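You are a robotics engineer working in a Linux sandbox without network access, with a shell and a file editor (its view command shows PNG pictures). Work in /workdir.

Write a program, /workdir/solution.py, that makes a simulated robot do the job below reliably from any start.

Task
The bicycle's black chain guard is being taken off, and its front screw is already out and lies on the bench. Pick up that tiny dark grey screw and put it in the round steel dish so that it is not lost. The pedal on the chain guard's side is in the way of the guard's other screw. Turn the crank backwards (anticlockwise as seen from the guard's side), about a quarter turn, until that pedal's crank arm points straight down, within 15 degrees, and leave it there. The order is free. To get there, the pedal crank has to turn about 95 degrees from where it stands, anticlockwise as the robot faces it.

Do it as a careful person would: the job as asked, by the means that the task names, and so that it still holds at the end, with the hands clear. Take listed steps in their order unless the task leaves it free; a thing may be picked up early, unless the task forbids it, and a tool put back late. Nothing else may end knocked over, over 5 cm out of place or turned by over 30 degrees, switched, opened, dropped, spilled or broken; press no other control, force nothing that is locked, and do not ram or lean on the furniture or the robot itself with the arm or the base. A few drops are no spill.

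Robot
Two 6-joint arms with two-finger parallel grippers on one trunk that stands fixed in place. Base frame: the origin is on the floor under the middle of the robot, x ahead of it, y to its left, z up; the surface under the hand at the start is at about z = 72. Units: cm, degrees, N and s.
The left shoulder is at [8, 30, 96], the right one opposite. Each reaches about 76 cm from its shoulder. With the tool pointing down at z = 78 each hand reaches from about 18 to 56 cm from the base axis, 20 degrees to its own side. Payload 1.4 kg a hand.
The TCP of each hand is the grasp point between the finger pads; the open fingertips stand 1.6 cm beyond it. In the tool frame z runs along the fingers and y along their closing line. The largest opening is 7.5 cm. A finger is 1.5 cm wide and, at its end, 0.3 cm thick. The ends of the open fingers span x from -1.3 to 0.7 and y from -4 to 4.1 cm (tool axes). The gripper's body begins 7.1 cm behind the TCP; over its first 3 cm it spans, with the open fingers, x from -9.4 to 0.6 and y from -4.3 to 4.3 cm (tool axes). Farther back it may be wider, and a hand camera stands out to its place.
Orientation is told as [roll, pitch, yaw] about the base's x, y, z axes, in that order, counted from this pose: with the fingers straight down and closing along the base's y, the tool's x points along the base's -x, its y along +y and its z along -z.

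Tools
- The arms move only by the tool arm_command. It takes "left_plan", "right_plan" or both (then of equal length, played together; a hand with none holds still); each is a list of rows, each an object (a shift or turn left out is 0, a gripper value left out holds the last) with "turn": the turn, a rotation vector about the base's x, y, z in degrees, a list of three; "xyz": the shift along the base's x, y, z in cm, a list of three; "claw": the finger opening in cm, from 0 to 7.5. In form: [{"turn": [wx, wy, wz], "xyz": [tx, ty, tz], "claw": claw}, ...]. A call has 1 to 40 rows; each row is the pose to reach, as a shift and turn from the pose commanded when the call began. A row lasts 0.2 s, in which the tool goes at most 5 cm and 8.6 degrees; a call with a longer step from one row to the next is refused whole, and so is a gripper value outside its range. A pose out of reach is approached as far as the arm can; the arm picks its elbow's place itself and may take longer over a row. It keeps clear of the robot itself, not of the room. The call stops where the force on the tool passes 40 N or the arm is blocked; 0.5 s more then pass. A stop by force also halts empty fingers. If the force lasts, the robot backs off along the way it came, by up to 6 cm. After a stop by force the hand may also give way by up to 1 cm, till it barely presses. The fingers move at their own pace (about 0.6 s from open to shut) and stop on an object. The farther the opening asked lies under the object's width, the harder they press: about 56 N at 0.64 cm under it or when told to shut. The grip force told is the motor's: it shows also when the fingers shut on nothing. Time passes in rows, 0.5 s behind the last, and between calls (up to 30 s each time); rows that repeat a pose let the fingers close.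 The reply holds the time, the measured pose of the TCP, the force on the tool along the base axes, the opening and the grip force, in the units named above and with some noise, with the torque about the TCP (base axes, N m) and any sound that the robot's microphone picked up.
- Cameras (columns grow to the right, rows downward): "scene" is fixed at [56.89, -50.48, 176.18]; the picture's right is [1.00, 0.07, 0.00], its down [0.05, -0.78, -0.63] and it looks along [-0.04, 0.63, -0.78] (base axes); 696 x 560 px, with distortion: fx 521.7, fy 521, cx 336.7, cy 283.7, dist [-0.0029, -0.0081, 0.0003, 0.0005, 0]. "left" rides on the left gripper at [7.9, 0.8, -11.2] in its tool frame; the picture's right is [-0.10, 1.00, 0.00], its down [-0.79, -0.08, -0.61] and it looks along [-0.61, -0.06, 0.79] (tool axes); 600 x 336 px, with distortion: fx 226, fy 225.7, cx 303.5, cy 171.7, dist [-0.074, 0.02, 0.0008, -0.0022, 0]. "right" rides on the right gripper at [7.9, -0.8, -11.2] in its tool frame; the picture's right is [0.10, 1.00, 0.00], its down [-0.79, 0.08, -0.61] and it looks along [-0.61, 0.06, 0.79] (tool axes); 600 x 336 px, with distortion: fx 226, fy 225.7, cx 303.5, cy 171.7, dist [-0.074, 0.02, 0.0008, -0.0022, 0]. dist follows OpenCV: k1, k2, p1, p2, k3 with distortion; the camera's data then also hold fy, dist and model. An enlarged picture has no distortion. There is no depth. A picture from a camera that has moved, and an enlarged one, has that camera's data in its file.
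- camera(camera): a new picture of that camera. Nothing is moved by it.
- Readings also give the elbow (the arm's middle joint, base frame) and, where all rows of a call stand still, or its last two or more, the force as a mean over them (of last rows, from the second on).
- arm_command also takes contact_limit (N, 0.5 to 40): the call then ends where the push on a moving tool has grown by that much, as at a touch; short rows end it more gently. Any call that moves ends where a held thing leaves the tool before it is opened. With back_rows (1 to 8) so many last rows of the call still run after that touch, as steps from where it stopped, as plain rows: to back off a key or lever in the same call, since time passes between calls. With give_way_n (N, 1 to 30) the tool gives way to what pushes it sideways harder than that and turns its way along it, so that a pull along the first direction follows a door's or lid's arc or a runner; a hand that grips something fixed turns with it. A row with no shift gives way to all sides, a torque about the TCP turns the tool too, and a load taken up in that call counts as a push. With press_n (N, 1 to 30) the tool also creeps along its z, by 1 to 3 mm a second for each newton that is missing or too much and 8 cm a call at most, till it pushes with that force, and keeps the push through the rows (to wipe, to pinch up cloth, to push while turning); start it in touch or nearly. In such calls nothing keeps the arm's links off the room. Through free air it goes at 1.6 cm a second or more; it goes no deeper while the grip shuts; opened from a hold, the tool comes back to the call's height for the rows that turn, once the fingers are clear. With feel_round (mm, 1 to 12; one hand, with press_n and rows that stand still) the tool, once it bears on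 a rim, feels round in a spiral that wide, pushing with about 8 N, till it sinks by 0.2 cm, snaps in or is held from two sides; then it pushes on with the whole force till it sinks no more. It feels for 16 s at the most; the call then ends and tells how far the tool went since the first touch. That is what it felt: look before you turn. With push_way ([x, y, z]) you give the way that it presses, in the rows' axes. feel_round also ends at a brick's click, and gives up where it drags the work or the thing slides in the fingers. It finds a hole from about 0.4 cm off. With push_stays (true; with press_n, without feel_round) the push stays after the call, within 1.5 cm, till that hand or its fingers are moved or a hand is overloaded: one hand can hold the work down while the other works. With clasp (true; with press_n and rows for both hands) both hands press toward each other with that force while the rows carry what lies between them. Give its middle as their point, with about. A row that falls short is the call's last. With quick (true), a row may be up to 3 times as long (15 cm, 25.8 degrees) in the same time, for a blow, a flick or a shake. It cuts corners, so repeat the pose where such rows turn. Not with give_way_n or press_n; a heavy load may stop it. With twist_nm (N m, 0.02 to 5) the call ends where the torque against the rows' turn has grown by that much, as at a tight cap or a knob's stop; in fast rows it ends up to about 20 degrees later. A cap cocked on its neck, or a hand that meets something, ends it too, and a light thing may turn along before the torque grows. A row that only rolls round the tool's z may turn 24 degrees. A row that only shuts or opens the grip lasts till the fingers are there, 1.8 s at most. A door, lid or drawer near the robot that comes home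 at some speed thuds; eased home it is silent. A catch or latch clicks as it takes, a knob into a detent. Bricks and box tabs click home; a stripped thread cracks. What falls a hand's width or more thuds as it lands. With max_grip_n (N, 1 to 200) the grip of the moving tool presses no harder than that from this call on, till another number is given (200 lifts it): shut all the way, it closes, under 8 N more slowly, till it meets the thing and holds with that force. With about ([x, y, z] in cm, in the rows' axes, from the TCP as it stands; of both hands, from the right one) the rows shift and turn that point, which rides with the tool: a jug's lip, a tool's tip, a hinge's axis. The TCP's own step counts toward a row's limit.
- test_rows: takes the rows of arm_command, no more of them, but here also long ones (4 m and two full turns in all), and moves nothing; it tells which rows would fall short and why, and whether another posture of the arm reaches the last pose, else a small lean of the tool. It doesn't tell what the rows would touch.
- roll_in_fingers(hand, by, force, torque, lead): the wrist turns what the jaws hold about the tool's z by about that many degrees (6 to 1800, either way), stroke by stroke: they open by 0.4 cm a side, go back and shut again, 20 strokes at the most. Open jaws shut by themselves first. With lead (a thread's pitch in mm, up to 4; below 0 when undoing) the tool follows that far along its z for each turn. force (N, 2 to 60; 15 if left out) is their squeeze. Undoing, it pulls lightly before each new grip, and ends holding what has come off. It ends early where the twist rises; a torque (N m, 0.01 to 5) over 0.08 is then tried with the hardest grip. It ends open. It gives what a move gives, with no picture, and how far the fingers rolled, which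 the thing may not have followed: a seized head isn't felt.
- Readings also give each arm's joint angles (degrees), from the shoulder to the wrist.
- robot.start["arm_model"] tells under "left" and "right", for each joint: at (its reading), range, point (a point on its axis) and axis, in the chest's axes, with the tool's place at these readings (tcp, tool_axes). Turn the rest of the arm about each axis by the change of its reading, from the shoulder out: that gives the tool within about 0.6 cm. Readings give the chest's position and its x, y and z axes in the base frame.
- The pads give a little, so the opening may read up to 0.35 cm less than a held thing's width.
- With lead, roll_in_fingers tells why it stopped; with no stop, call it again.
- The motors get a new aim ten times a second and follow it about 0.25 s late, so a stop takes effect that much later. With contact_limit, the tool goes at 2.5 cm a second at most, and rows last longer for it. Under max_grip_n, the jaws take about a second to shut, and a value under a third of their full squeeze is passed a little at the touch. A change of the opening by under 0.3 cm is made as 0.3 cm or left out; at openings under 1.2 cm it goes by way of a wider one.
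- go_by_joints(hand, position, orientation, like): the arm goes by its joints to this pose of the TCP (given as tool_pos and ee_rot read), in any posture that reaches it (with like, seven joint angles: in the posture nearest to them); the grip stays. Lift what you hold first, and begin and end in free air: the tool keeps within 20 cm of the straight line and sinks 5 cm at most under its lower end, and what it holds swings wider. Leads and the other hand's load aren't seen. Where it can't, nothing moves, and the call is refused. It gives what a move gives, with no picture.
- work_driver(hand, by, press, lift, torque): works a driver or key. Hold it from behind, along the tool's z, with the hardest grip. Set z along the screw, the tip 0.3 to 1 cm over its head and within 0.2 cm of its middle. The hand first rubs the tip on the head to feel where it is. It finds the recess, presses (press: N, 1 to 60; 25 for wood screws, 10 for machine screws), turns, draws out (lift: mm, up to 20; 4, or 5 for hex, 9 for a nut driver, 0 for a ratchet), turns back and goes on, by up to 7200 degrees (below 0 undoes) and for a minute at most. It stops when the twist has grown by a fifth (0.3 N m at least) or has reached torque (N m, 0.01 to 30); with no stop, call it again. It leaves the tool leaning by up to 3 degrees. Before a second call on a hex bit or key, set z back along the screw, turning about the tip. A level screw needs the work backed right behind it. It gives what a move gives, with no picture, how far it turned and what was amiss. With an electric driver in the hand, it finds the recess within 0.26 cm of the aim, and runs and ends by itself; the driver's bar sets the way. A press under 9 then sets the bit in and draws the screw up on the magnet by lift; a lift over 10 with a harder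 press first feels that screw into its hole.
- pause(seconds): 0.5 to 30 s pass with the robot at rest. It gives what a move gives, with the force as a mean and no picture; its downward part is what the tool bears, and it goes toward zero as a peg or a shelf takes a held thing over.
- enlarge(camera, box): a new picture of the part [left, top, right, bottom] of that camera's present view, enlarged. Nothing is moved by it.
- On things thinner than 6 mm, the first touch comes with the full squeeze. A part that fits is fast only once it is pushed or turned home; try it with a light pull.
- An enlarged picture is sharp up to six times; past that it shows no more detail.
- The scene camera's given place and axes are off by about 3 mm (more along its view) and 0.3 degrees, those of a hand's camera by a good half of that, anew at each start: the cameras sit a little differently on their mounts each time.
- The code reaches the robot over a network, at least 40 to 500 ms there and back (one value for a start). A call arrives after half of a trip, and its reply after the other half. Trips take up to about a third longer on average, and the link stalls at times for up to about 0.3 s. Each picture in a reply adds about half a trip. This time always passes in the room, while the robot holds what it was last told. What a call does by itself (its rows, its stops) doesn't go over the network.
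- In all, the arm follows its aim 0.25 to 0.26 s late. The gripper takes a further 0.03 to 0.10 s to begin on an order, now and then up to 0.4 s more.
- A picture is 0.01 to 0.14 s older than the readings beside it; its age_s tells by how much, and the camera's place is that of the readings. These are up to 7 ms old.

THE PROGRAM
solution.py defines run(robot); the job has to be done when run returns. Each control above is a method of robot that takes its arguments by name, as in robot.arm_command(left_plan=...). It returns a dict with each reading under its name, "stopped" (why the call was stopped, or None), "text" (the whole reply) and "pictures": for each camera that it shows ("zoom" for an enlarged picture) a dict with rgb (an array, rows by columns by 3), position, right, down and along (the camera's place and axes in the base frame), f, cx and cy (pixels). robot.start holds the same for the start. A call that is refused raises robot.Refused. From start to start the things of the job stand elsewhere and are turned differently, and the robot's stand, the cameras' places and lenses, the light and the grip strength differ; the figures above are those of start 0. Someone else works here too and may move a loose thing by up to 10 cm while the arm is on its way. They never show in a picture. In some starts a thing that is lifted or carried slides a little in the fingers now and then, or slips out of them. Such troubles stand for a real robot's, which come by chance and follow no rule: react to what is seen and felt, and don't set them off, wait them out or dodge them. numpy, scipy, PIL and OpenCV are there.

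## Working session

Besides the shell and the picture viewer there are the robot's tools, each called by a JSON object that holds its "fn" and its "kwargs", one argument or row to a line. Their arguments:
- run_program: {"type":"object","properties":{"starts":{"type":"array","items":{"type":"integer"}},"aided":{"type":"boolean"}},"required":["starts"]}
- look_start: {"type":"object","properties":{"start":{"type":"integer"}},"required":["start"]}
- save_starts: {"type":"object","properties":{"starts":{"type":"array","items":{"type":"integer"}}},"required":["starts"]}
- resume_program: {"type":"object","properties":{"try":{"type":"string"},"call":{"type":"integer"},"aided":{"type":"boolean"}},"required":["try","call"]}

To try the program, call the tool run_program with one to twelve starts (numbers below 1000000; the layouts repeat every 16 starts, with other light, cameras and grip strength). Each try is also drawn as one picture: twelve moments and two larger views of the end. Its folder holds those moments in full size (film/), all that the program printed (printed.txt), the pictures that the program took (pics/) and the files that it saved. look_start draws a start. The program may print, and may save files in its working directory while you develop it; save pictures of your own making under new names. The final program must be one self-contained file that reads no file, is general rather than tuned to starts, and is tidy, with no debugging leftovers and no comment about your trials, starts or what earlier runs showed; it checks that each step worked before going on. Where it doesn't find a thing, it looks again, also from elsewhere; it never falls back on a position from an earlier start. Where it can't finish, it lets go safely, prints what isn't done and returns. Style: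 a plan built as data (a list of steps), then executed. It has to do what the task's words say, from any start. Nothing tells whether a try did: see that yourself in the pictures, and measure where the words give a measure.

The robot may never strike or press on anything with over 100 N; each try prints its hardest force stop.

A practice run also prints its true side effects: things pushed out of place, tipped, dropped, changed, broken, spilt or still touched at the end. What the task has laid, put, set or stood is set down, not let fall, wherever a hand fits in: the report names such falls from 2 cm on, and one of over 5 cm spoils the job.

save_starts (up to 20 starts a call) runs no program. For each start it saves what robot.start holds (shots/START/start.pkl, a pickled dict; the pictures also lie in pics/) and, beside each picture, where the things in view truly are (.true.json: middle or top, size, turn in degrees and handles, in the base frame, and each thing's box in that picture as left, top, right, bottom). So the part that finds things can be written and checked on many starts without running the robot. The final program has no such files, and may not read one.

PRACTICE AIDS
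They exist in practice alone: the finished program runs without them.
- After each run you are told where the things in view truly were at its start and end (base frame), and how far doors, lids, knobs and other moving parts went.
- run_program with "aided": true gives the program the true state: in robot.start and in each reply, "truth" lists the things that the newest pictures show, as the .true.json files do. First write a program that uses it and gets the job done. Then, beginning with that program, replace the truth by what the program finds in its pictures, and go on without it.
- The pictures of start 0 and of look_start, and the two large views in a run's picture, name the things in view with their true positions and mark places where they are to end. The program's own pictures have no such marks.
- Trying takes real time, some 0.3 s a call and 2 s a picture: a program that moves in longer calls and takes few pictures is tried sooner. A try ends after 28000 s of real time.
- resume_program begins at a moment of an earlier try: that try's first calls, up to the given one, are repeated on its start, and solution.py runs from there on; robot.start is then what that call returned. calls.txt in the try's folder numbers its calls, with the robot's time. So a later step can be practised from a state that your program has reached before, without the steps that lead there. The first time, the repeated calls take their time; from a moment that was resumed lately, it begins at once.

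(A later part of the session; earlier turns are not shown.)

{"fn": "run_program", "kwargs": {
  "starts": [0],
  "aided": true
}}

```text
start 0: the program ran to its end; ended at 5 s after 10 calls; force stops 0; side effects: none; picture: runs/002_start0/film.png
truly, at the start (base frame, cm): front guard screw middle [59.3, 2.3, 72.7], turned -46.0 degrees; steel parts dish middle [62.1, -12.5, 74.1], turned -16.0 degrees; pedal crank middle [73.4, 0.1, 105.8], turned to 44.0 degrees (shut 0.0, open 360.0); flat screwdriver middle [48.4, -39.6, 73.1], turned -60.0 degrees; right pedal middle [59.8, 18.0, 107.1], turned to -0.0 degrees (shut 0.0, open 360.0); brown rag middle [72.2, 36.2, 73.5], its own corners [[77.3, 38.5, 72.1], [74.8, 46.2, 72.0], [70.0, 37.9, 72.1], [78.1, 31.1, 72.1]], 25% lying open; bicycle stand middle [74.9, 48.4, 88.6], turned to -0.0 degrees (shut 0.0, open 72.0); stand catch middle [66.8, 53.6, 109.1], turned to -0.0 degrees (shut 0.0, open 90.0); rear brake stirrup middle [74.5, 14.6, 105.3], slid to -0.0 (shut 0.0, open 0.4); rear sprocket middle [70.2, 50.2, 111.2], turned to 105.5 degrees (shut 0.0, open 360.0); chain guard middle [69.5, 14.0, 111.3], turned -90.0 degrees
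truly, at the end (base frame, cm): front guard screw middle [59.3, 2.3, 72.7], turned -46.0 degrees; steel parts dish middle [62.1, -12.5, 74.1], turned -16.0 degrees; pedal crank middle [73.4, 0.1, 105.8], turned to 44.0 degrees (shut 0.0, open 360.0); right pedal middle [59.8, 18.0, 107.1], turned to -0.0 degrees (shut 0.0, open 360.0); flat screwdriver middle [48.4, -39.6, 73.1], turned -60.0 degrees; rear guard bracket middle [68.6, 24.2, 111.0], turned to -0.0 degrees (shut 0.0, open 0.0); rear guard screw middle [68.3, 23.4, 112.7], turned -90.0 degrees; stand catch middle [66.8, 53.6, 109.1], turned to -0.0 degrees (shut 0.0, open 90.0); chain guard middle [69.5, 14.0, 111.3], turned -90.0 degrees; rear sprocket middle [70.2, 50.2, 111.2], turned to 105.5 degrees (shut 0.0, open 360.0); rear brake stirrup middle [74.5, 14.6, 105.3], slid to -0.0 (shut 0.0, open 0.4); lower bell crank middle [72.2, -6.2, 110.0], turned to -0.0 degrees (shut -1.0, open 5.0); rear wheel middle [74.9, 50.1, 111.2], turned to 0.0 degrees (shut 0.0, open 360.0); long brake rod middle [72.2, -18.1, 126.9], slid to -0.0 (shut -0.1, open 0.5); bicycle stand middle [74.9, 48.4, 88.6], turned to -0.0 degrees (shut 0.0, open 72.0); front wheel middle [70.3, -61.6, 106.2], turned to 0.9 degrees (shut 0.0, open 360.0)
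truly, parts that move: pedal crank turns from 0 (shut) to 360 (open) degrees: 44 at the start, 44 to 44 on the way, 44 at the end; right pedal turns from 0 (shut) to 360 (open) degrees: -0 at the start, -0 to -0 on the way, -0 at the end; bicycle stand turns from 0 (shut) to 72 (open) degrees: -0 at the start, -0 to -0 on the way, -0 at the end; stand catch turns from 0 (shut) to 90 (open) degrees: -0 at the start, -0 to -0 on the way, -0 at the end; rear brake stirrup slides from 0 (shut) to 4 (open) mm: -0 at the start, -0 to -0 on the way, -0 at the end; rear sprocket turns from 0 (shut) to 360 (open) degrees: 105.5 at the start, 105.5 to 105.5 on the way, 105.5 at the end; rear guard bracket turns from 0 (shut) to 0 (open) degrees: -0 at the start, -0 to -0 on the way, -0 at the end; lower bell crank turns from -1 (shut) to 5 (open) degrees: -0 at the start, -0 to -0 on the way, -0 at the end
: [68.3, 23.4, 112.7], 'now': -0.0, 'shut_open': [0.0, 0.0]}, {'name': 'rear guard screw', 'centre': [68.3, 23.4, 112.7], 'size': [1.0, 1.0, 1.5], 'yaw': -90.0, 'tilt': 90, 'foot_top_z': [112.2, 113.2]}, {'name': 'stand catch', 'centre': [66.8, 53.6, 109.1], 'handles': [[66.6, 55.3, 109.2]], 'moves': 'turns', 'axis': [1.0, -0.01, 0.0], 'pivot': [66.7, 53.1, 110.5], 'now': -0.0, 'shut_open': [0.0, 90.0]}, {'name': 'chain guard', 'centre': [69.5, 14.0, 111.3], 'size': [49.8, 11.1, 3.1], 'yaw': -90.0, 'tilt': 90, 'foot_top_z': [105.8, 116.9]}, {'name': 'rear sprocket', 'centre': [70.2, 50.2, 111.2], 'moves': 'turns', 'axis': [1.0, -0.01, 0.0], 'pivot': [74.9, 50.1, 111.2], 'now': 105.5, 'shut_open': [0.0, 360.0]}, {'name': 'rear brake stirrup', 'centre': [74.5, 14.6, 105.3], 'moves': 'slides', 'axis': [-0.01, -1.0, 0.0], 'now': -0.0, 'shut_open': [0.0, 0.4]}, {'name': 'lower bell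 crank', 'centre': [72.2, -6.2, 110.0], 'moves': 'turns', 'axis': [1.0, -0.01, 0.0], 'pivot': [72.2, -8.9, 107.2], 'now': -0.0, 'shut_open': [-1.0, 5.0]}, {'name': 'rear wheel', 'centre': [74.9, 50.1, 111.2], 'handles': [[75.1, 83.9, 111.2]], 'moves': 'turns', 'axis': [1.0, -0.01, 0.0], 'pivot': [74.9, 50.1, 111.2], 'now': 0.0, 'shut_open': [0.0, 360.0]}, {'name': 'long brake rod', 'centre': [72.2, -18.1, 126.9], 'moves': 'slides', 'axis': [0.0, -0.72, 0.69], 'now': -0.0, 'shut_open': [-0.1, 0.5]}, {'name': 'bicycle stand', 'centre': [74.9, 48.4, 88.6], 'moves': 'turns', 'axis': [1.0, -0.01, 0.0], 'pivot': [74.9, 50.7, 109.0], 'now': -0.0, 'shut_open': [0.0, 72.0]}, {'name': 'front wheel', 'centre': [70.3, -61.6, 106.2], 'moves': 'turns', 'axis': [0.74, -0.62, 0.27], 'pivot': [70.3, -61.6, 106.2], 'now': 0.9, 'shut_open': [0.0, 360.0]}], 'pictures': {}}
t: 4.7
left_tool_pos: [39.71, 30.23, 103.55]
left_ee_rot: [0.9, -59.8, -0.5]
left_wrist_force: [1.6, 0.4, 1.8]
left_mean force: [2.34, 0.51, 1.69]
left_moment: [0.01, 0.06, -0.05]
left_grip_width: 7.5
left_gripper_force: 0.1
left_joint angles: [-0.2, -27.2, 0.0, 131.0, 16.4, 90.4, -0.3]
left_elbow: [-4.11, 30.0, 119.51]
right_tool_pos: [39.78, -29.89, 103.49]
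right_ee_rot: [-1.2, -59.6, 1.2]
right_wrist_force: [1.2, -0.6, 1.6]
right_mean force: [1.59, -0.39, 0.8]
right_moment: [0.06, 0.03, 0.0]
right_grip_width: 7.5
right_gripper_force: 0.2
right_joint angles: [0.5, -26.9, 0.0, 130.9, 16.4, 90.7, -0.3]
right_elbow: [-4.01, -30.1, 119.51]
chest position: [-0.01, 0.0, 96.0]
chest axes: [[1.0, 0.0, 0.0], [0.0, 1.0, 0.0], [0.0, 0.0, 1.0]]
```

```bash
cd /workdir/runs/002_start0; ls . pics film; cat calls.txt | cut -c1-200; cut -c1-600 printed.txt | head -120
```

```text
.:
calls.txt
film
film.png
pics
printed.txt
solution.py

film:
00_0s.png
01_0s.png
02_0s.png
03_0s.png
04_0s.png
05_0s.png
06_5s.png
07_5s.png
08_5s.png
09_5s.png
10_5s.png
11_5s.png

pics:
000_left.json
000_left.png
000_right.json
000_right.png
000_scene.json
000_scene.png
001_zoom.json
001_zoom.png
002_zoom.json
002_zoom.png
003_zoom.json
003_zoom.png
004_zoom.json
004_zoom.png
006_zoom.json
006_zoom.png
007_zoom.json
007_zoom.png
008_right.json
008_right.png
1 0.1 s enlarge
2 0.1 s enlarge
3 0.2 s enlarge
4 0.3 s enlarge
5 2.9 s arm_command
6 2.9 s enlarge
7 3.0 s enlarge
8 3.1 s camera
9 3.2 s test_rows
10 4.7 s pause
['Refused', 'start']
<class 'list'> [{'name': 'front guard screw', 'centre': [59.3, 2.3, 72.7], 'size': [1.0, 1.0, 1.5], 'yaw': -46.0, 'tilt': 0, 'foot_top_z': [72.0, 73.5]}, {'name': 'steel parts dish', 'centre': [62.1, -12.5, 74.1], 'size': [15.0, 14.6, 4.2], 'yaw': -16.0, 'tilt': 0, 'foot_top_z': [72.0, 76.2]}]
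14.02 times; it has an f, cx and cy of its own
{'position': array([ 56.89, -50.48, 176.18]), 'right': array([0.9978, 0.0658, 0.    ]), 'down': array([ 0.0512, -0.7763, -0.6282]), 'along': array([-0.0413,  0.6269, -0.778 ]), 'f': 7312.2, 'cx': -20.5, 'cy': -1267.3, 'age_s': 0.024, 'rgb': (562, 696, 3)} ['stopped', 'text', '14.02 times; it has an f, cx and cy of its own', 'truth', 'pictures']
4.84 times; it has an f, cx and cy of its own
{'position': array([ 56.89, -50.48, 176.18]), 'right': array([0.9978, 0.0658, 0.    ]), 'down': array([ 0.0512, -0.7763, -0.6282]), 'along': array([-0.0413,  0.6269, -0.778 ]), 'f': 2522.8, 'cx': 221.0, 'cy': -253.1, 'age_s': 0.027, 'rgb': (562, 696, 3)} ['stopped', 'text', '4.84 times; it has an f, cx and cy of its own', 'truth', 'pictures']
4.84 times; it has an f, cx and cy of its own
{'position': array([ 56.89, -50.48, 176.18]), 'right': array([0.9978, 0.0658, 0.    ]), 'down': array([ 0.0512, -0.7763, -0.6282]), 'along': array([-0.0413,  0.6269, -0.778 ]), 'f': 2522.8, 'cx': 157.9, 'cy': 536.0, 'age_s': 0.04, 'rgb': (562, 696, 3)} ['stopped', 'text', '4.84 times; it has an f, cx and cy of its own', 'truth', 'pictures']
4.83 times; it has an f, cx and cy of its own
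{'position': array([ 56.89, -50.48, 176.18]), 'right': array([0.9978, 0.0658, 0.    ]), 'down': array([ 0.0512, -0.7763, -0.6282]), 'along': array([-0.0413,  0.6269, -0.778 ]), 'f': 2521.1, 'cx': 163.0, 'cy': -572.5, 'age_s': 0.03, 'rgb': (562, 696, 3)} ['stopped', 'text', '4.83 times; it has an f, cx and cy of its own', 'truth', 'pictures']
t: 2.9
left_tool_pos: [39.73, 30.22, 103.53]
left_ee_rot: [0.9, -59.7, -0.5]
left_wrist_force: [3.9, 0.3, 1.6]
left_moment: [0.04, 0.11, 0.01]
left_grip_width: 7.5
left_gripper_force: 0.2
left_joint angles: [-0.2, -27.1, 0.0, 131.0, 16.4, 90.4, -0.3]
left_elbow: [-4.01, 30.01, 119.5]
right_tool_pos: [39.78, -29.91, 103.49]
right_ee_rot: [-1.2, -59.6, 1.1]
right_wrist_force: [0.4, -1.7, -0.2]
right_moment: [0.0, 0.02, 0.08]
right_grip_width: 7.5
right_gripper_force: 0.0
right_joint angles: [0.5, -26.9, 0.0, 130.9, 16.4, 90.7, -0.3]
right_elbow: [-4.01, -30.1, 119.51]
left joints allow a turn about the tool's z of: [120.0, -120.0]
right joints allow a turn about the tool's z of: [120.0, -120.0]
chest position: [-0.01, 0.0, 96.0]
chest axes: [[1.0, 0.0, 0.0], [0.0, 1.0, 0.0], [0.0, 0.0, 1.0]] []
{'position': array([ 26.07,  30.94, 102.3 ]), 'right': array([0.0425, 0.9948, 0.0932]), 'down': array([-0.1322, -0.0868,  0.9874]), 'along': array([ 0.9903, -0.0542,  0.1279]), 'f': 208.9, 'cx': 300.4, 'cy': 170.0, 'age_s': 0.03, 'rgb': (332, 600, 3)}
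{'position': array([ 26.06,  30.97, 102.32]), 'right': array([0.0419, 0.9948, 0.0932]), 'down': array([-0.1328, -0.0868,  0.9873]), 'along': array([ 0.9903, -0.0537,  0.1285]), 'f': 427.7, 'cx': 305.4, 'cy': 141.5, 'age_s': 0.043, 'rgb': (332, 600, 3)}
taken
{'stopped': None, 'text': 'right hand would fall short: row 1 (row 1: the arm is stretched; short by 1.7 cm and 1.0 degrees; no clear posture reaches the last pose from here; it does with the tool turned by [16.0, -21.0, 14.0] degrees about the base axes)', 'right hand would fall short': 'row 1 (row 1: the arm is stretched; short by 1.7 cm and 1.0 degrees; no clear posture reaches the last pose from here; it does with the tool turned by [16.0, -21.0, 14.0] degrees about the base axes)', 'truth': [{'name': 'front guard screw', 'centre': [59.3, 2.3, 72.7], 'size': [1.0, 1.0, 1.5], 'yaw': -46.0, 
t: 4.7
left_tool_pos: [39.71, 30.23, 103.55]
left_ee_rot: [0.9, -59.8, -0.5]
left_wrist_force: [1.6, 0.4, 1.8]
left_mean force: [2.34, 0.51, 1.69]
left_moment: [0.01, 0.06, -0.05]
left_grip_width: 7.5
left_gripper_force: 0.1
left_joint angles: [-0.2, -27.2, 0.0, 131.0, 16.4, 90.4, -0.3]
left_elbow: [-4.11, 30.0, 119.51]
right_tool_pos: [39.78, -29.89, 103.49]
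right_ee_rot: [-1.2, -59.6, 1.2]
right_wrist_force: [1.2, -0.6, 1.6]
right_mean force: [1.59, -0.39, 0.8]
right_moment: [0.06, 0.03, 0.0]
right_grip_width: 7.5
right_gripper_force: 0.2
right_joint angles: [0.5, -26.9, 0.0, 130.9, 16.4, 90.7, -0.3]
right_elbow: [-4.01, -30.1, 119.51]
chest position: [-0.01, 0.0, 96.0]
chest axes: [[1.0, 0.0, 0.0], [0.0, 1.0, 0.0], [0.0, 0.0, 1.0]]
```

View /workdir/runs/002_start0/film.png

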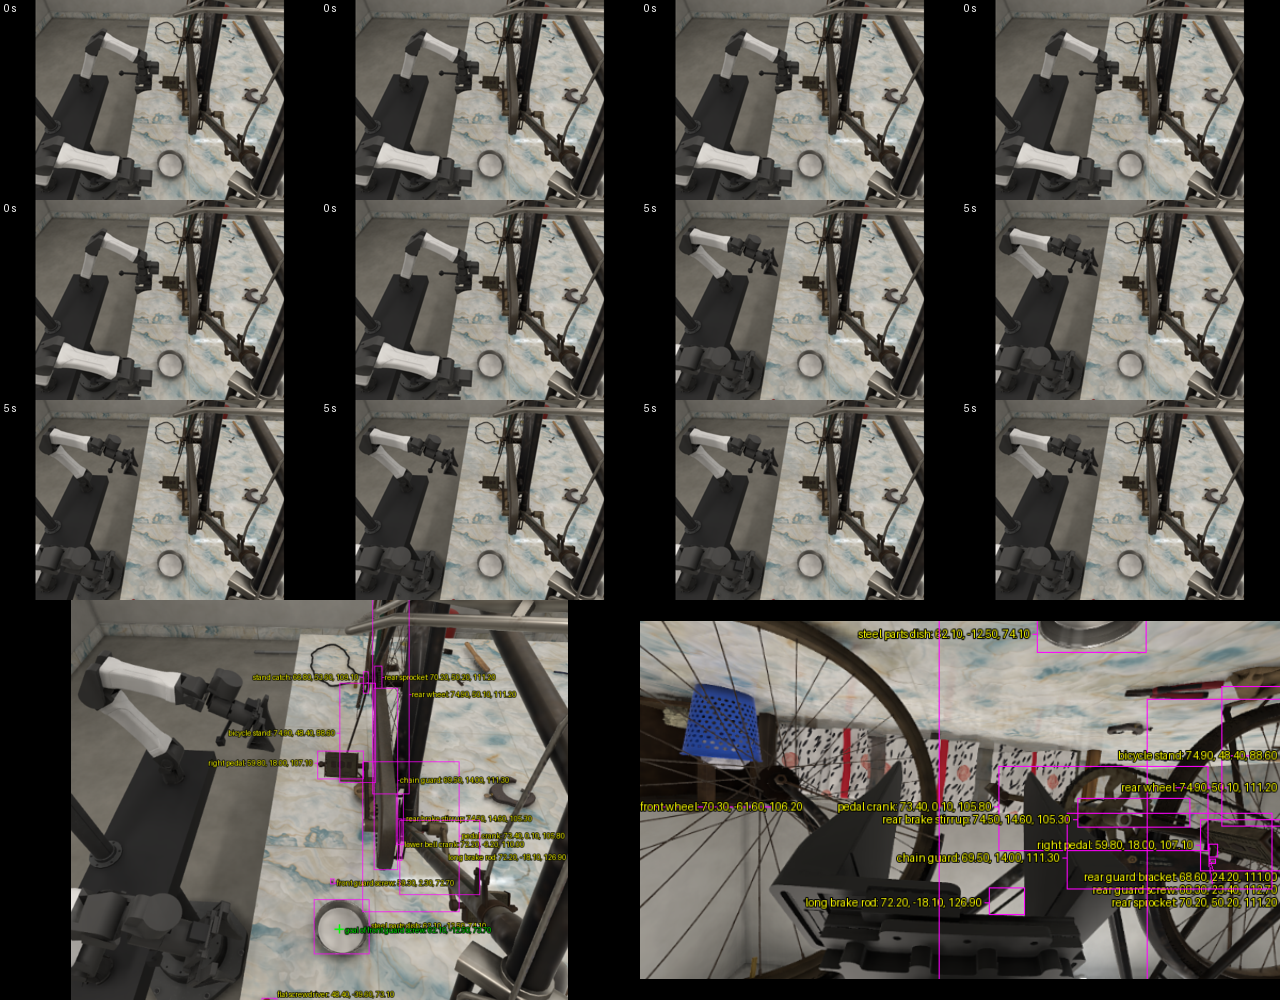

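```bash
cd /workdir; cat > dev/mont.py <<'EOF'
import sys
from PIL import Image, ImageDraw
def mont(files,out,cols=2,w=None,flip=False):
    ims=[Image.open(f).convert('RGB') for f in files]
    if flip: ims=[i.rotate(180) for i in ims]
    if w: ims=[i.resize((w,int(i.height*w/i.width)),Image.LANCZOS) for i in ims]
    W=max(i.width for i in ims);H=max(i.height for i in ims)
    M=Image.new('RGB',(W*cols,H*((len(ims)+cols-1)//cols)))
    for k,i in enumerate(ims):
        M.paste(i,(W*(k%cols),H*(k//cols)))
        ImageDraw.Draw(M).text((W*(k%cols)+3,H*(k//cols)+3),'/'.join(files[k].split('/')[-3:])[-40:],fill=(255,255,0))
    M.save(out)
if __name__=='__main__':
    out,cols,w=sys.argv[1],int(sys.argv[2]),int(sys.argv[3])
    mont(sys.argv[4:],out,cols,abs(w),w<0)
EOF
P=runs/002_start0/pics; python3 dev/mont.py pics/a.png 3 520 $P/00[1-7]_zoom.png
```

```text
(no output)
```

View /workdir/pics/a.png

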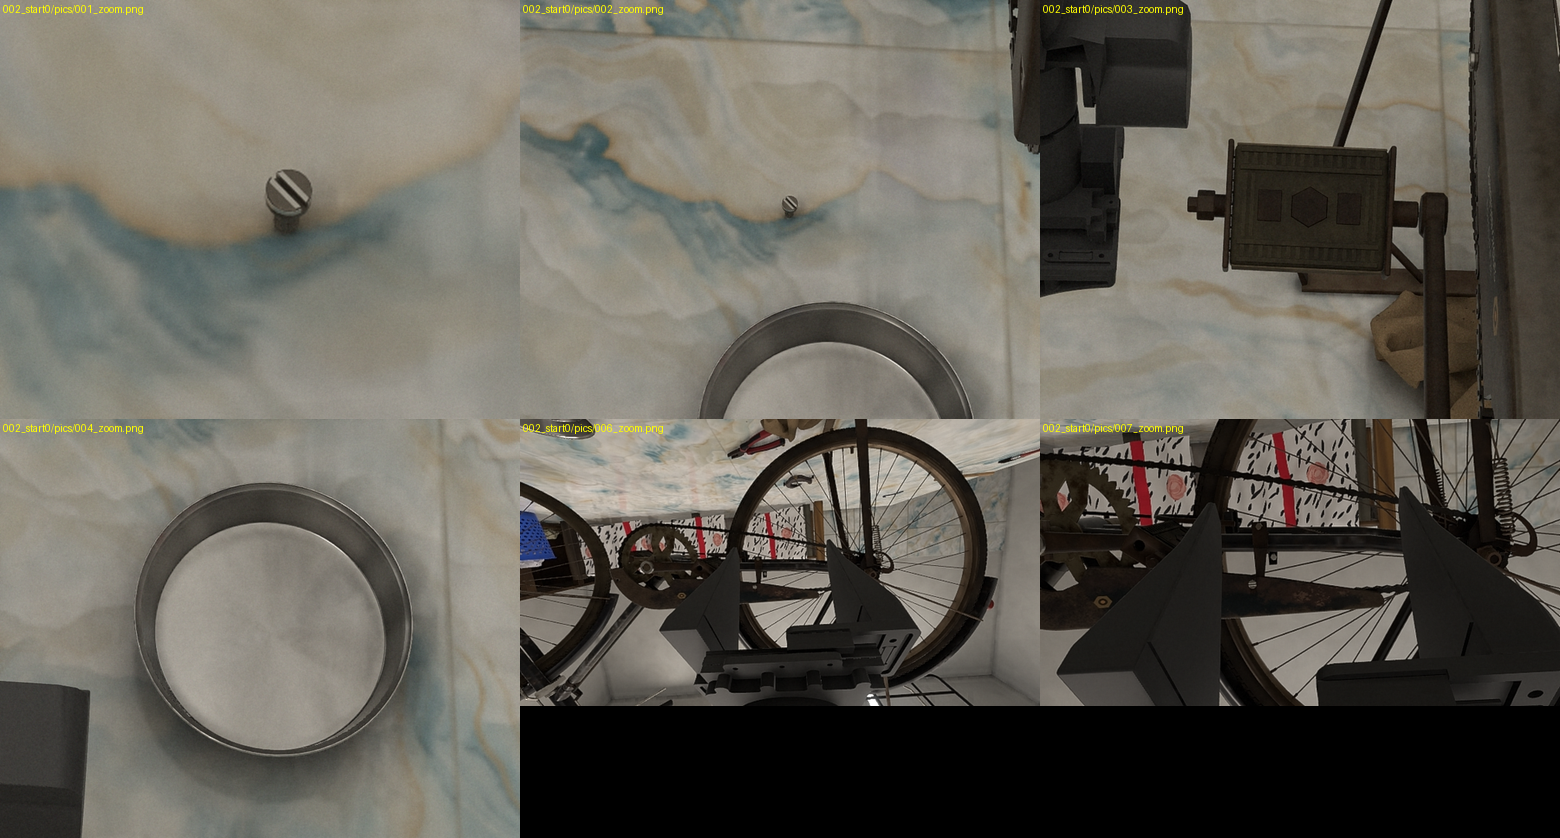

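```bash
cd /workdir; cat > dev/base.py <<'EOF'
import numpy as np, pickle, time, cv2
from scipy.spatial.transform import Rotation as Rot
from scipy.optimize import least_squares
np.set_printoptions(precision=2,suppress=True,linewidth=200)
R0=np.diag([-1.,1,-1])
def rpy(a): return Rot.from_euler('xyz',a,degrees=True).as_matrix()@R0
def ori(az,tilt,roll=0): return rpy([0,-tilt,az])@Rot.from_euler('z',roll,degrees=True).as_matrix()
def proj(p,X):
    d=np.asarray(X,float)-p['position']; z=d@p['along']
    x=(d@p['right'])/z; y=(d@p['down'])/z
    if 'dist' in p:
        k1,k2,p1,p2,k3=p['dist']; r2=x*x+y*y; g=1+k1*r2+k2*r2*r2+k3*r2**3
        x,y=x*g+2*p1*x*y+p2*(r2+2*x*x), y*g+p1*(r2+2*y*y)+2*p2*x*y
    return np.stack([p['cx']+p['f']*x,p['cy']+p.get('fy',p['f'])*y],-1)
def fk(m,q):
    R=np.eye(3);t=np.zeros(3)
    for a,p,at,qq in zip(m['axis'],m['point'],m['at'],q):
        Ri=Rot.from_rotvec(np.radians(qq-at)*np.array(a)).as_matrix(); p=np.array(p)
        t=t+R@(p-Ri@p); R=R@Ri
    return R@np.array(m['tcp'])+t+[0,0,96], R@np.array(m['tool_axes']).T
def ik(m,P,R):
    idx=[0,1,3,4,5,6]; lo,hi=np.array(m['range'])[idx].T
    def res(x):
        q=np.zeros(7);q[idx]=x;p,r=fk(m,q)
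        return np.r_[p-P,20*Rot.from_matrix(r@R.T).as_rotvec()]
    s=least_squares(res,np.array(m['at'])[idx],bounds=(lo,hi))
    return s.x,np.linalg.norm(s.fun)
class Rig:
    def __init__(s,robot): s.r=robot; s.st=dict(robot.start); s.log=[]
    def pose(s,h): return np.array(s.st[h+'_tool_pos']),rpy(s.st[h+'_ee_rot'])
    def cmd(s,**k):
        r=s.r.arm_command(**k); s.st.update(r); return r
    def move(s,h,P=None,R=None,claw=None,step=3.,ang=6.,hold=0,**k):
        p,r=s.pose(h); d=np.zeros(3) if P is None else np.array(P)-p
        w=np.zeros(3) if R is None else Rot.from_matrix(R@r.T).as_rotvec(degrees=True)
        n=int(max(1,np.ceil(np.linalg.norm(d)/step),np.ceil(np.linalg.norm(w)/ang)))
        rows=[{'xyz':list(d*i/n),'turn':list(w*i/n)} for i in list(range(1,n+1))+[n]*hold]
        if claw is not None: rows[0]['claw']=claw
        return s.cmd(**{h+'_plan':rows},**k)
    def snap(s,c,box=None,tag=''):
        r=s.r.camera(camera=c) if box is None else s.r.enlarge(camera=c,box=[int(round(b)) for b in box])
        p=r['pictures'][c if box is None else 'zoom']
        s.log.append(dict(cam=c,tag=tag,pic=p,st={k:v for k,v in s.st.items() if k not in('pictures','text','arm_model')},truth=r.get('truth')))
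        return p
    def save(s): pickle.dump(s.log,open('log.pkl','wb'))
    def show(s,h,tag=''):
        st=s.st; print(tag,st['t'],st[h+'_tool_pos'],st[h+'_ee_rot'],'F',st[h+'_wrist_force'],'w',st[h+'_grip_width'],st[h+'_joint angles'],st['stopped'])
EOF
cat > dev/e1.py <<'EOF'
def run(robot):
    g=Rig(robot); T={t['name']:t for t in robot.start['truth']}
    S=np.array(T['front guard screw']['centre']); sc=robot.start['pictures']['scene']
    g.move('right',[33,-34,100],ori(0,20)); g.move('left',[33,34,100],ori(0,20))
    for c in ([58,-20,72],[58,10,72]):
        u,v=proj(sc,c); w=130
        g.snap('scene',[max(0,u-w*1.24),max(0,v-w),min(696,u+w*1.24),min(560,v+w)],'ortho')
    az=np.degrees(np.arctan2(S[1]+30,S[0]-6)); e=np.array([np.cos(np.radians(az)),np.sin(np.radians(az)),0])
    for tilt,back,h in [(0,22,18),(0,22,8),(15,14,16),(15,14,8),(30,10,16),(30,10,10),(30,5,10),(30,5,6),(40,5,6),(40,0,6),(40,5,6),(40,0,10),(30,10,16),(0,22,18)]:
        P=S-back*e; P[2]=72+h
        g.move('right',P,ori(az,tilt)); g.show('right',f'{tilt} {back} {h} want {P} az {az:.1f}')
        g.snap('right',None,f'{tilt} {back} {h}')
    g.move('right',claw=3.0,hold=3); g.snap('right',[200,60,420,220],'claw3')
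    g.move('right',claw=0,hold=3); g.snap('right',[200,60,420,220],'claw0'); g.show('right')
    g.save()
EOF
cat dev/base.py dev/e1.py > solution.py
```

```text
(no output)
```

{"fn": "run_program", "kwargs": {
  "starts": [0,4,9],
  "aided": true
}}

```text
start 0: the program ran to its end; ended at 26 s after 36 calls; force stops 0; side effects: none; picture: runs/003_start0/film.png
truly, at the start (base frame, cm): front guard screw middle [59.3, 2.3, 72.7], turned -46.0 degrees; steel parts dish middle [62.1, -12.5, 74.1], turned -16.0 degrees; pedal crank middle [73.4, 0.1, 105.8], turned to 44.0 degrees (shut 0.0, open 360.0); flat screwdriver middle [48.4, -39.6, 73.1], turned -60.0 degrees; right pedal middle [59.8, 18.0, 107.1], turned to -0.0 degrees (shut 0.0, open 360.0); brown rag middle [72.2, 36.2, 73.5], its own corners [[77.3, 38.5, 72.1], [74.8, 46.2, 72.0], [70.0, 37.9, 72.1], [78.1, 31.1, 72.1]], 25% lying open; bicycle stand middle [74.9, 48.4, 88.6], turned to -0.0 degrees (shut 0.0, open 72.0); stand catch middle [66.8, 53.6, 109.1], turned to -0.0 degrees (shut 0.0, open 90.0); rear brake stirrup middle [74.5, 14.6, 105.3], slid to -0.0 (shut 0.0, open 0.4); rear sprocket middle [70.2, 50.2, 111.2], turned to 105.5 degrees (shut 0.0, open 360.0); chain guard middle [69.5, 14.0, 111.3], turned -90.0 degrees
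truly, at the end (base frame, cm): front guard screw middle [59.3, 2.3, 72.7], turned -46.0 degrees; steel parts dish middle [62.1, -12.5, 74.1], turned -16.0 degrees; pedal crank middle [73.4, 0.1, 105.8], turned to 44.0 degrees (shut 0.0, open 360.0); flat screwdriver middle [48.4, -39.6, 73.1], turned -60.0 degrees; right pedal middle [59.8, 18.0, 107.1], turned to -0.0 degrees (shut 0.0, open 360.0); lower bell crank middle [72.2, -6.2, 110.0], turned to -0.0 degrees (shut -1.0, open 5.0); stand catch middle [66.8, 53.6, 109.1], turned to -0.0 degrees (shut 0.0, open 90.0); rear sprocket middle [70.2, 50.2, 111.2], turned to 105.5 degrees (shut 0.0, open 360.0); chain guard middle [69.5, 14.0, 111.3], turned -90.0 degrees; rear brake stirrup middle [74.5, 14.6, 105.3], slid to -0.0 (shut 0.0, open 0.4)
truly, parts that move: pedal crank turns from 0 (shut) to 360 (open) degrees: 44 at the start, 44 to 44 on the way, 44 at the end; right pedal turns from 0 (shut) to 360 (open) degrees: -0 at the start, -0 to -0 on the way, -0 at the end; bicycle stand turns from 0 (shut) to 72 (open) degrees: -0 at the start, -0 to -0 on the way, -0 at the end; stand catch turns from 0 (shut) to 90 (open) degrees: -0 at the start, -0 to -0 on the way, -0 at the end; rear brake stirrup slides from 0 (shut) to 4 (open) mm: -0 at the start, -0 to -0 on the way, -0 at the end; rear sprocket turns from 0 (shut) to 360 (open) degrees: 105.5 at the start, 105.5 to 105.5 on the way, 105.5 at the end; front guard bracket turns from 0 (shut) to 0 (open) degrees: -0 at the start, -0 to -0 on the way, -0 at the end; lower bell crank turns from -1 (shut) to 5 (open) degrees: -0 at the start, -0 to -0 on the way, -0 at the end
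0 22 18 want [40.49 -9.1  90.  ] az 31.2 5.8 [40.17, -9.46, 90.3] [-0.1, -0.2, 30.9] F [-6.9, -4.8, -0.9] w 7.5 [31.0, 40.2, 0.0, 67.7, 71.9, 90.1, 0.2] None
0 22 8 want [40.49 -9.1  80.  ] az 31.2 7.3 [40.81, -8.55, 80.26] [0.0, -0.4, 31.3] F [0.0, 0.4, 2.1] w 7.5 [31.6, 48.1, 0.0, 77.3, 54.2, 90.0, 0.3] None
15 14 16 want [47.33 -4.96 88.  ] az 31.2 8.7 [46.79, -5.15, 86.85] [-0.1, -13.6, 31.5] F [-0.7, -0.3, -2.5] w 7.5 [31.4, 47.1, 0.0, 63.0, 56.4, 90.0, -0.2] None
15 14 8 want [47.33 -4.96 80.  ] az 31.2 10.1 [47.71, -4.67, 80.92] [0.1, -16.2, 31.3] F [4.9, 3.2, 0.5] w 7.5 [31.2, 50.2, 0.0, 71.3, 42.2, 89.9, -0.1] None
30 10 16 want [50.75 -2.88 88.  ] az 31.2 11.3 [50.38, -3.08, 87.03] [0.2, -28.5, 31.2] F [3.5, 1.9, -1.3] w 7.5 [31.2, 42.0, 0.0, 74.1, 35.4, 89.8, 0.0] None
30 10 10 want [50.75 -2.88 82.  ] az 31.2 12.3 [51.12, -2.42, 83.64] [0.2, -32.0, 31.3] F [-1.7, -2.0, 2.0] w 7.5 [31.4, 43.7, 0.0, 80.3, 24.0, 89.8, 0.0] None
30 5 10 want [55.02 -0.29 82.  ] az 31.2 13.3 [54.86, -0.34, 81.65] [0.2, -30.1, 31.2] F [-9.2, -5.4, 0.2] w 7.5 [31.2, 57.6, 0.0, 58.7, 33.6, 89.8, 0.0] None
30 5 6 want [55.02 -0.29 78.  ] az 31.2 14.5 [55.02, -0.31, 78.14] [0.0, -29.4, 31.3] F [-11.5, -6.3, 2.0] w 7.5 [31.2, 61.5, 0.0, 59.2, 29.9, 89.9, -0.1] None
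40 5 6 want [55.02 -0.29 78.  ] az 31.2 15.7 [54.76, -0.59, 76.33] [-0.1, -38.3, 31.1] F [7.6, 6.2, -3.2] w 7.5 [31.1, 55.8, 0.0, 78.7, 7.2, 90.1, 0.0] None
40 0 6 want [59.3  2.3 78. ] az 31.2 16.8 [59.54, 2.28, 79.69] [0.0, -41.8, 31.1] F [-11.7, -7.1, 1.5] w 7.5 [31.1, 63.6, 0.0, 56.8, 17.8, 90.0, 0.0] None
40 5 6 want [55.02 -0.29 78.  ] az 31.2 18.0 [54.82, -0.43, 76.4] [0.0, -38.3, 31.1] F [-2.0, -1.7, -0.4] w 7.5 [31.2, 56.0, 0.0, 78.2, 7.6, 90.0, 0.1] None
40 0 10 want [59.3  2.3 82. ] az 31.2 19.2 [59.42, 2.51, 83.23] [-0.1, -41.2, 31.4] F [-12.7, -8.9, 0.5] w 7.5 [31.4, 61.4, 0.0, 52.4, 25.0, 90.1, 0.0] None
30 10 16 want [50.75 -2.88 88.  ] az 31.2 20.6 [50.97, -2.66, 87.06] [0.0, -29.3, 31.4] F [1.1, 0.5, -0.3] w 7.5 [31.3, 43.0, 0.0, 72.6, 35.1, 89.9, -0.1] None
0 22 18 want [40.49 -9.1  90.  ] az 31.2 22.3 [40.27, -9.26, 89.92] [0.2, 0.4, 31.2] F [-5.1, -3.2, -2.6] w 7.5 [31.1, 41.4, 0.0, 66.6, 72.4, 89.8, -0.1] None
 25.5 [40.35, -9.24, 90.1] [0.1, 0.3, 31.1] F [-1.8, -0.4, -1.9] w 0.0 [31.1, 41.4, 0.0, 66.3, 72.6, 89.9, 0.0] None

start 4: the program ran to its end; ended at 30 s after 36 calls; force stops 0; side effects: none; picture: runs/003_start4/film.png
truly, at the start (base frame, cm): front guard screw middle [53.1, 3.1, 72.7], turned 112.0 degrees; steel parts dish middle [53.3, -9.2, 74.1], turned 174.0 degrees; pedal crank middle [68.4, 0.1, 105.8], turned to 44.0 degrees (shut 0.0, open 360.0); flat screwdriver middle [43.4, -27.4, 73.1], turned -60.0 degrees; right pedal middle [54.8, 18.0, 107.1], turned to -0.0 degrees (shut 0.0, open 360.0); brown rag middle [67.2, 36.2, 73.5], its own corners [[72.3, 38.5, 72.1], [69.8, 46.2, 72.0], [65.0, 37.9, 72.1], [73.1, 31.1, 72.1]], 25% lying open; bicycle stand middle [69.9, 48.4, 88.6],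 turned to -0.0 degrees (shut 0.0, open 72.0); rear brake stirrup middle [69.5, 14.6, 105.3], slid to -0.0 (shut 0.0, open 0.4); stand catch middle [61.8, 53.6, 109.1], turned to -0.0 degrees (shut 0.0, open 90.0); rear sprocket middle [65.2, 50.2, 111.2], turned to 105.5 degrees (shut 0.0, open 360.0); chain guard middle [64.5, 14.0, 111.3], turned -90.0 degrees; lower bell crank middle [67.2, -6.2, 110.0], turned to -0.0 degrees (shut -1.0, open 5.0); pliers handle middle [78.7, 23.6, 72.9], turned to -0.0 degrees (shut -13.0, open 22.0); rear wheel middle [69.9, 50.1, 111.2], turned to 0.0 degrees (shut 0.0, open 360.0); front wheel middle [65.3, -61.6, 106.2], turned to 0.9 degrees (shut 0.0, open 360.0)
truly, at the end (base frame, cm): front guard screw middle [53.1, 3.1, 72.7], turned 112.0 degrees; steel parts dish middle [52.8, -9.4, 74.1], turned 180.0 degrees; pedal crank middle [68.4, 0.1, 105.8], turned to 44.0 degrees (shut 0.0, open 360.0); flat screwdriver middle [43.4, -27.4, 73.1], turned -60.0 degrees; right pedal middle [54.8, 18.0, 107.1], turned to -0.0 degrees (shut 0.0, open 360.0); stand catch middle [61.8, 53.6, 109.1], turned to -0.0 degrees (shut 0.0, open 90.0); rear sprocket middle [65.2, 50.2, 111.2], turned to 105.5 degrees (shut 0.0, open 360.0); lower bell crank middle [67.2, -6.2, 110.0], turned to -0.0 degrees (shut -1.0, open 5.0); chain guard middle [64.5, 14.0, 111.3], turned -90.0 degrees; bicycle stand middle [69.9, 48.4, 88.6], turned to -0.0 degrees (shut 0.0, open 72.0); rear brake stirrup middle [69.5, 14.6, 105.3], slid to -0.0 (shut 0.0, open 0.4); rear wheel middle [69.9, 50.1, 111.2], turned to 0.0 degrees (shut 0.0, open 360.0); brown rag middle [67.2, 36.2, 73.5], its own corners [[72.3, 38.5, 72.1], [69.8, 46.2, 72.0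], [65.0, 37.9, 72.1], [73.1, 31.1, 72.1]], 25% lying open
truly, parts that move: pedal crank turns from 0 (shut) to 360 (open) degrees: 44 at the start, 44 to 44 on the way, 44 at the end; right pedal turns from 0 (shut) to 360 (open) degrees: -0 at the start, -0 to -0 on the way, -0 at the end; bicycle stand turns from 0 (shut) to 72 (open) degrees: -0 at the start, -0 to -0 on the way, -0 at the end; rear brake stirrup slides from 0 (shut) to 4 (open) mm: -0 at the start, -0 to -0 on the way, -0 at the end; stand catch turns from 0 (shut) to 90 (open) degrees: -0 at the start, -0 to -0 on the way, -0 at the end; rear sprocket turns from 0 (shut) to 360 (open) degrees: 105.5 at the start, 105.5 to 105.5 on the way, 105.5 at the end; lower bell crank turns from -1 (shut) to 5 (open) degrees: -0 at the start, -0 to -0 on the way, -0 at the end; pliers handle turns from -13 (shut) to 22 (open) degrees: -0 at the start, -0 to -0 on the way, -0 at the end
0 22 18 want [35.1  -9.55 90.  ] az 35.1 6.2 [34.94, -9.5, 90.27] [-0.2, -0.5, 34.8] F [-8.3, -6.6, -1.1] w 7.5 [35.3, 29.2, 0.0, 85.3, 65.1, 90.2, 0.6] None
0 22 8 want [35.1  -9.55 80.  ] az 35.1 7.9 [35.41, -9.11, 80.3] [0.1, -0.2, 35.1] F [0.3, 0.7, 1.9] w 7.5 [35.3, 38.4, 0.0, 94.7, 46.7, 89.9, 0.2] None
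15 14 16 want [41.65 -4.95 88.  ] az 35.1 9.6 [41.09, -5.48, 86.89] [0.1, -13.1, 35.2] F [5.0, 4.5, -1.7] w 7.5 [34.9, 35.3, 0.0, 82.9, 48.8, 89.8, -0.3] None
15 14 8 want [41.65 -4.95 80.  ] az 35.1 11.2 [42.15, -4.63, 81.37] [0.1, -16.6, 35.2] F [1.4, 1.7, 2.6] w 7.5 [35.0, 39.3, 0.0, 89.7, 34.4, 89.9, -0.2] None
30 10 16 want [44.92 -2.65 88.  ] az 35.1 12.7 [44.58, -2.82, 86.71] [0.0, -28.4, 35.2] F [5.3, 5.4, -0.3] w 7.5 [35.2, 31.8, 0.0, 91.7, 28.1, 90.0, 0.0] None
30 10 10 want [44.92 -2.65 82.  ] az 35.1 14.0 [45.36, -2.42, 83.33] [0.0, -31.8, 35.0] F [2.6, 2.7, 2.4] w 7.5 [35.0, 34.2, 0.0, 97.4, 16.6, 90.0, 0.0] None
30 5 10 want [49.01  0.23 82.  ] az 35.1 15.3 [48.71, 0.09, 81.65] [0.0, -29.8, 35.1] F [-7.1, -3.9, 0.3] w 7.5 [35.2, 45.6, 0.0, 81.0, 23.6, 90.0, 0.0] None
30 5 6 want [49.01  0.23 78.  ] az 35.1 16.5 [49.13, 0.34, 78.2] [0.0, -30.3, 35.0] F [-2.8, -2.5, 2.7] w 7.5 [35.1, 49.8, 0.0, 82.1, 17.8, 90.0, 0.1] None
40 5 6 want [49.01  0.23 78.  ] az 35.1 17.9 [48.65, -0.03, 76.73] [-0.1, -38.4, 35.0] F [4.5, 4.1, -2.3] w 7.5 [35.1, 46.3, 0.0, 96.6, -1.3, 90.2, 0.1] None
40 0 6 want [53.1  3.1 78. ] az 35.1 19.2 [53.4, 3.2, 79.18] [0.1, -41.3, 35.0] F [-8.2, -5.8, 1.5] w 7.5 [35.0, 52.8, 0.0, 79.0, 6.9, 89.8, -0.1] None
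40 5 6 want [49.01  0.23 78.  ] az 35.1 20.5 [49.54, 1.27, 78.18] [0.5, -42.1, 35.7] F [5.2, 3.8, -2.0] w 7.49 [35.5, 45.6, 0.0, 96.1, -3.8, 89.3, -0.1] None
40 0 10 want [53.1  3.1 82. ] az 35.1 21.8 [52.22, 2.28, 81.69] [0.1, -38.0, 34.9] F [-9.2, -4.9, 0.9] w 7.5 [34.9, 48.9, 0.0, 78.2, 14.8, 89.9, 0.0] None
30 10 16 want [44.92 -2.65 88.  ] az 35.1 23.5 [45.27, -2.69, 87.26] [-0.4, -29.5, 35.0] F [6.1, 4.3, -0.3] w 7.5 [34.9, 31.8, 0.0, 90.6, 28.0, 90.3, 0.0] None
0 22 18 want [35.1  -9.55 90.  ] az 35.1 25.4 [34.83, -10.06, 89.77] [-0.1, 1.1, 35.1] F [-4.1, -2.9, -2.7] w 7.5 [34.8, 30.0, 0.0, 85.5, 65.5, 90.2, -0.3] None
 29.3 [34.92, -9.82, 90.02] [-0.1, 0.5, 35.1] F [2.2, 1.0, 0.3] w 0.0 [35.0, 29.8, 0.0, 85.1, 65.6, 90.1, -0.1] None

start 9: the program ran to its end; ended at 26 s after 36 calls; force stops 0; side effects: none; picture: runs/003_start9/film.png
truly, at the start (base frame, cm): front guard screw middle [59.5, -0.9, 72.7], turned -114.0 degrees; steel parts dish middle [66.9, -16.4, 74.1], turned 18.0 degrees; pedal crank middle [78.4, 0.1, 105.8], turned to 44.0 degrees (shut 0.0, open 360.0); flat screwdriver middle [53.4, -38.3, 73.1], turned -60.0 degrees; right pedal middle [64.8, 18.0, 107.1], turned to -0.0 degrees (shut 0.0, open 360.0); brown rag middle [77.2, 36.2, 73.5], its own corners [[82.3, 38.5, 72.1], [79.8, 46.2, 72.0], [75.0, 37.9, 72.1], [83.1, 31.1, 72.1]], 25% lying open; bicycle stand middle [79.9, 48.4, 88.6], turned to -0.0 degrees (shut 0.0, open 72.0); stand catch middle [71.8, 53.6, 109.1], turned to -0.0 degrees (shut 0.0, open 90.0)
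truly, at the end (base frame, cm): front guard screw middle [59.5, -0.9, 72.7], turned -114.0 degrees; steel parts dish middle [66.9, -16.4, 74.1], turned 18.0 degrees; pedal crank middle [78.4, 0.1, 105.8], turned to 44.0 degrees (shut 0.0, open 360.0); flat screwdriver middle [53.4, -38.3, 73.1], turned -60.0 degrees; right pedal middle [64.8, 18.0, 107.1], turned to -0.0 degrees (shut 0.0, open 360.0); lower bell crank middle [77.2, -6.2, 110.0], turned to -0.0 degrees (shut -1.0, open 5.0); stand catch middle [71.8, 53.6, 109.1], turned to -0.0 degrees (shut 0.0, open 90.0)
truly, parts that move: pedal crank turns from 0 (shut) to 360 (open) degrees: 44 at the start, 44 to 44 on the way, 44 at the end; right pedal turns from 0 (shut) to 360 (open) degrees: -0 at the start, -0 to -0 on the way, -0 at the end; bicycle stand turns from 0 (shut) to 72 (open) degrees: -0 at the start, -0 to -0 on the way, -0 at the end; stand catch turns from 0 (shut) to 90 (open) degrees: -0 at the start, -0 to -0 on the way, -0 at the end; front guard bracket turns from 0 (shut) to 0 (open) degrees: -0 at the start, -0 to -0 on the way, -0 at the end; lower bell crank turns from -1 (shut) to 5 (open) degrees: -0 at the start, -0 to -0 on the way, -0 at the end; rear brake stirrup slides from 0 (shut) to 4 (open) mm: -0 at the start, -0 to -0 on the way, -0 at the end; pliers handle turns from -13 (shut) to 22 (open) degrees: -0 at the start, -0 to -0 on the way, -0 at the end
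0 22 18 want [ 40.17 -11.41  90.  ] az 28.5 5.8 [39.87, -11.71, 90.19] [0.4, -0.1, 28.5] F [-7.2, -5.3, -1.9] w 7.49 [28.2, 36.7, 0.0, 73.7, 69.5, 89.6, -0.2] None
0 22 8 want [ 40.17 -11.41  80.  ] az 28.5 7.2 [40.49, -11.13, 80.46] [0.3, -0.6, 28.7] F [0.2, 0.3, 2.7] w 7.49 [28.6, 44.4, 0.0, 83.6, 51.5, 89.7, -0.1] None
15 14 16 want [47.2  -7.59 88.  ] az 28.5 8.7 [46.54, -7.85, 86.59] [0.1, -13.0, 28.5] F [-1.2, -0.3, -2.4] w 7.49 [28.6, 43.6, 0.0, 69.7, 53.8, 89.9, 0.1] None
15 14 8 want [47.2  -7.59 80.  ] az 28.5 10.0 [47.7, -7.36, 81.43] [-0.1, -16.6, 28.4] F [2.8, 2.2, 0.4] w 7.49 [28.5, 46.2, 0.0, 77.3, 39.9, 90.1, 0.1] None
30 10 16 want [50.72 -5.68 88.  ] az 28.5 11.3 [50.43, -5.92, 86.75] [-0.3, -28.6, 28.7] F [-0.5, 0.3, -1.3] w 7.49 [28.5, 38.8, 0.0, 80.1, 32.4, 90.2, -0.1] None
30 10 10 want [50.72 -5.68 82.  ] az 28.5 12.3 [51.12, -5.44, 83.48] [-0.1, -31.6, 28.6] F [-0.2, -0.7, 2.6] w 7.49 [28.6, 40.8, 0.0, 85.7, 21.9, 90.1, 0.0] None
30 5 10 want [55.11 -3.29 82.  ] az 28.5 13.4 [54.94, -3.32, 81.82] [0.0, -29.9, 28.6] F [-9.9, -5.5, 0.2] w 7.49 [28.6, 53.8, 0.0, 65.6, 30.8, 90.0, 0.0] None
30 5 6 want [55.11 -3.29 78.  ] az 28.5 14.5 [55.26, -3.1, 78.43] [0.0, -30.0, 28.6] F [0.8, 1.0, 2.1] w 7.49 [28.7, 57.5, 0.0, 66.6, 25.9, 90.1, 0.1] None
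40 5 6 want [55.11 -3.29 78.  ] az 28.5 15.6 [54.69, -3.52, 76.27] [0.1, -38.7, 28.4] F [6.6, 3.6, -3.0] w 7.49 [28.6, 52.7, 0.0, 85.3, 3.3, 90.1, 0.2] None
40 0 6 want [59.5 -0.9 78. ] az 28.5 16.6 [59.73, -0.77, 79.26] [-0.1, -41.3, 28.7] F [-8.3, -4.6, 2.3] w 7.49 [28.6, 60.5, 0.0, 63.7, 14.5, 90.1, -0.1] None
40 5 6 want [55.11 -3.29 78.  ] az 28.5 17.7 [54.87, -3.32, 76.78] [0.0, -38.4, 28.8] F [5.0, 3.3, -3.6] w 7.49 [28.6, 52.7, 0.0, 83.9, 5.0, 89.9, -0.2] None
40 0 10 want [59.5 -0.9 82. ] az 28.5 19.0 [59.77, -0.88, 83.1] [0.0, -41.1, 28.4] F [-9.7, -5.2, 0.2] w 7.49 [28.5, 57.3, 0.0, 60.6, 21.0, 90.1, 0.0] None
30 10 16 want [50.72 -5.68 88.  ] az 28.5 20.5 [51.02, -5.67, 86.92] [0.2, -29.6, 28.5] F [8.4, 3.9, 0.1] w 7.49 [28.3, 39.3, 0.0, 79.3, 31.8, 89.7, -0.2] None
0 22 18 want [ 40.17 -11.41  90.  ] az 28.5 22.2 [39.73, -11.78, 90.03] [0.0, 0.5, 28.5] F [-3.4, -1.0, -1.4] w 7.49 [28.4, 37.0, 0.0, 73.7, 69.8, 90.0, -0.1] None
 25.8 [39.67, -11.82, 90.18] [-0.1, 0.6, 28.5] F [-0.4, -1.1, -1.6] w 0.0 [28.4, 37.0, 0.0, 73.5, 70.2, 90.1, -0.1] None
```

```bash
cd /workdir; ls runs/003_start4 runs/003_start4/pics | grep -v json | tr '\n' ' '; P=runs/003_start0/pics; python3 dev/mont.py pics/a.png 3 -520 $(ls $P/*right.png | sed -n '2p;4p;6p;7p;8p;9p;10p;11p;13p') $(ls $P/*zoom.png | tail -2)
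```

```text
runs/003_start4: calls.txt film film.png log.pkl pics printed.txt solution.py  runs/003_start4/pics: 000_left.png 000_right.png 000_scene.png 003_zoom.png 004_zoom.png 007_right.png 009_right.png 011_right.png 014_right.png 016_right.png 018_right.png 020_right.png 023_right.png 025_right.png 027_right.png 029_right.png 032_right.png 034_right.png 036_right.png 039_zoom.png 041_zoom.png 
```

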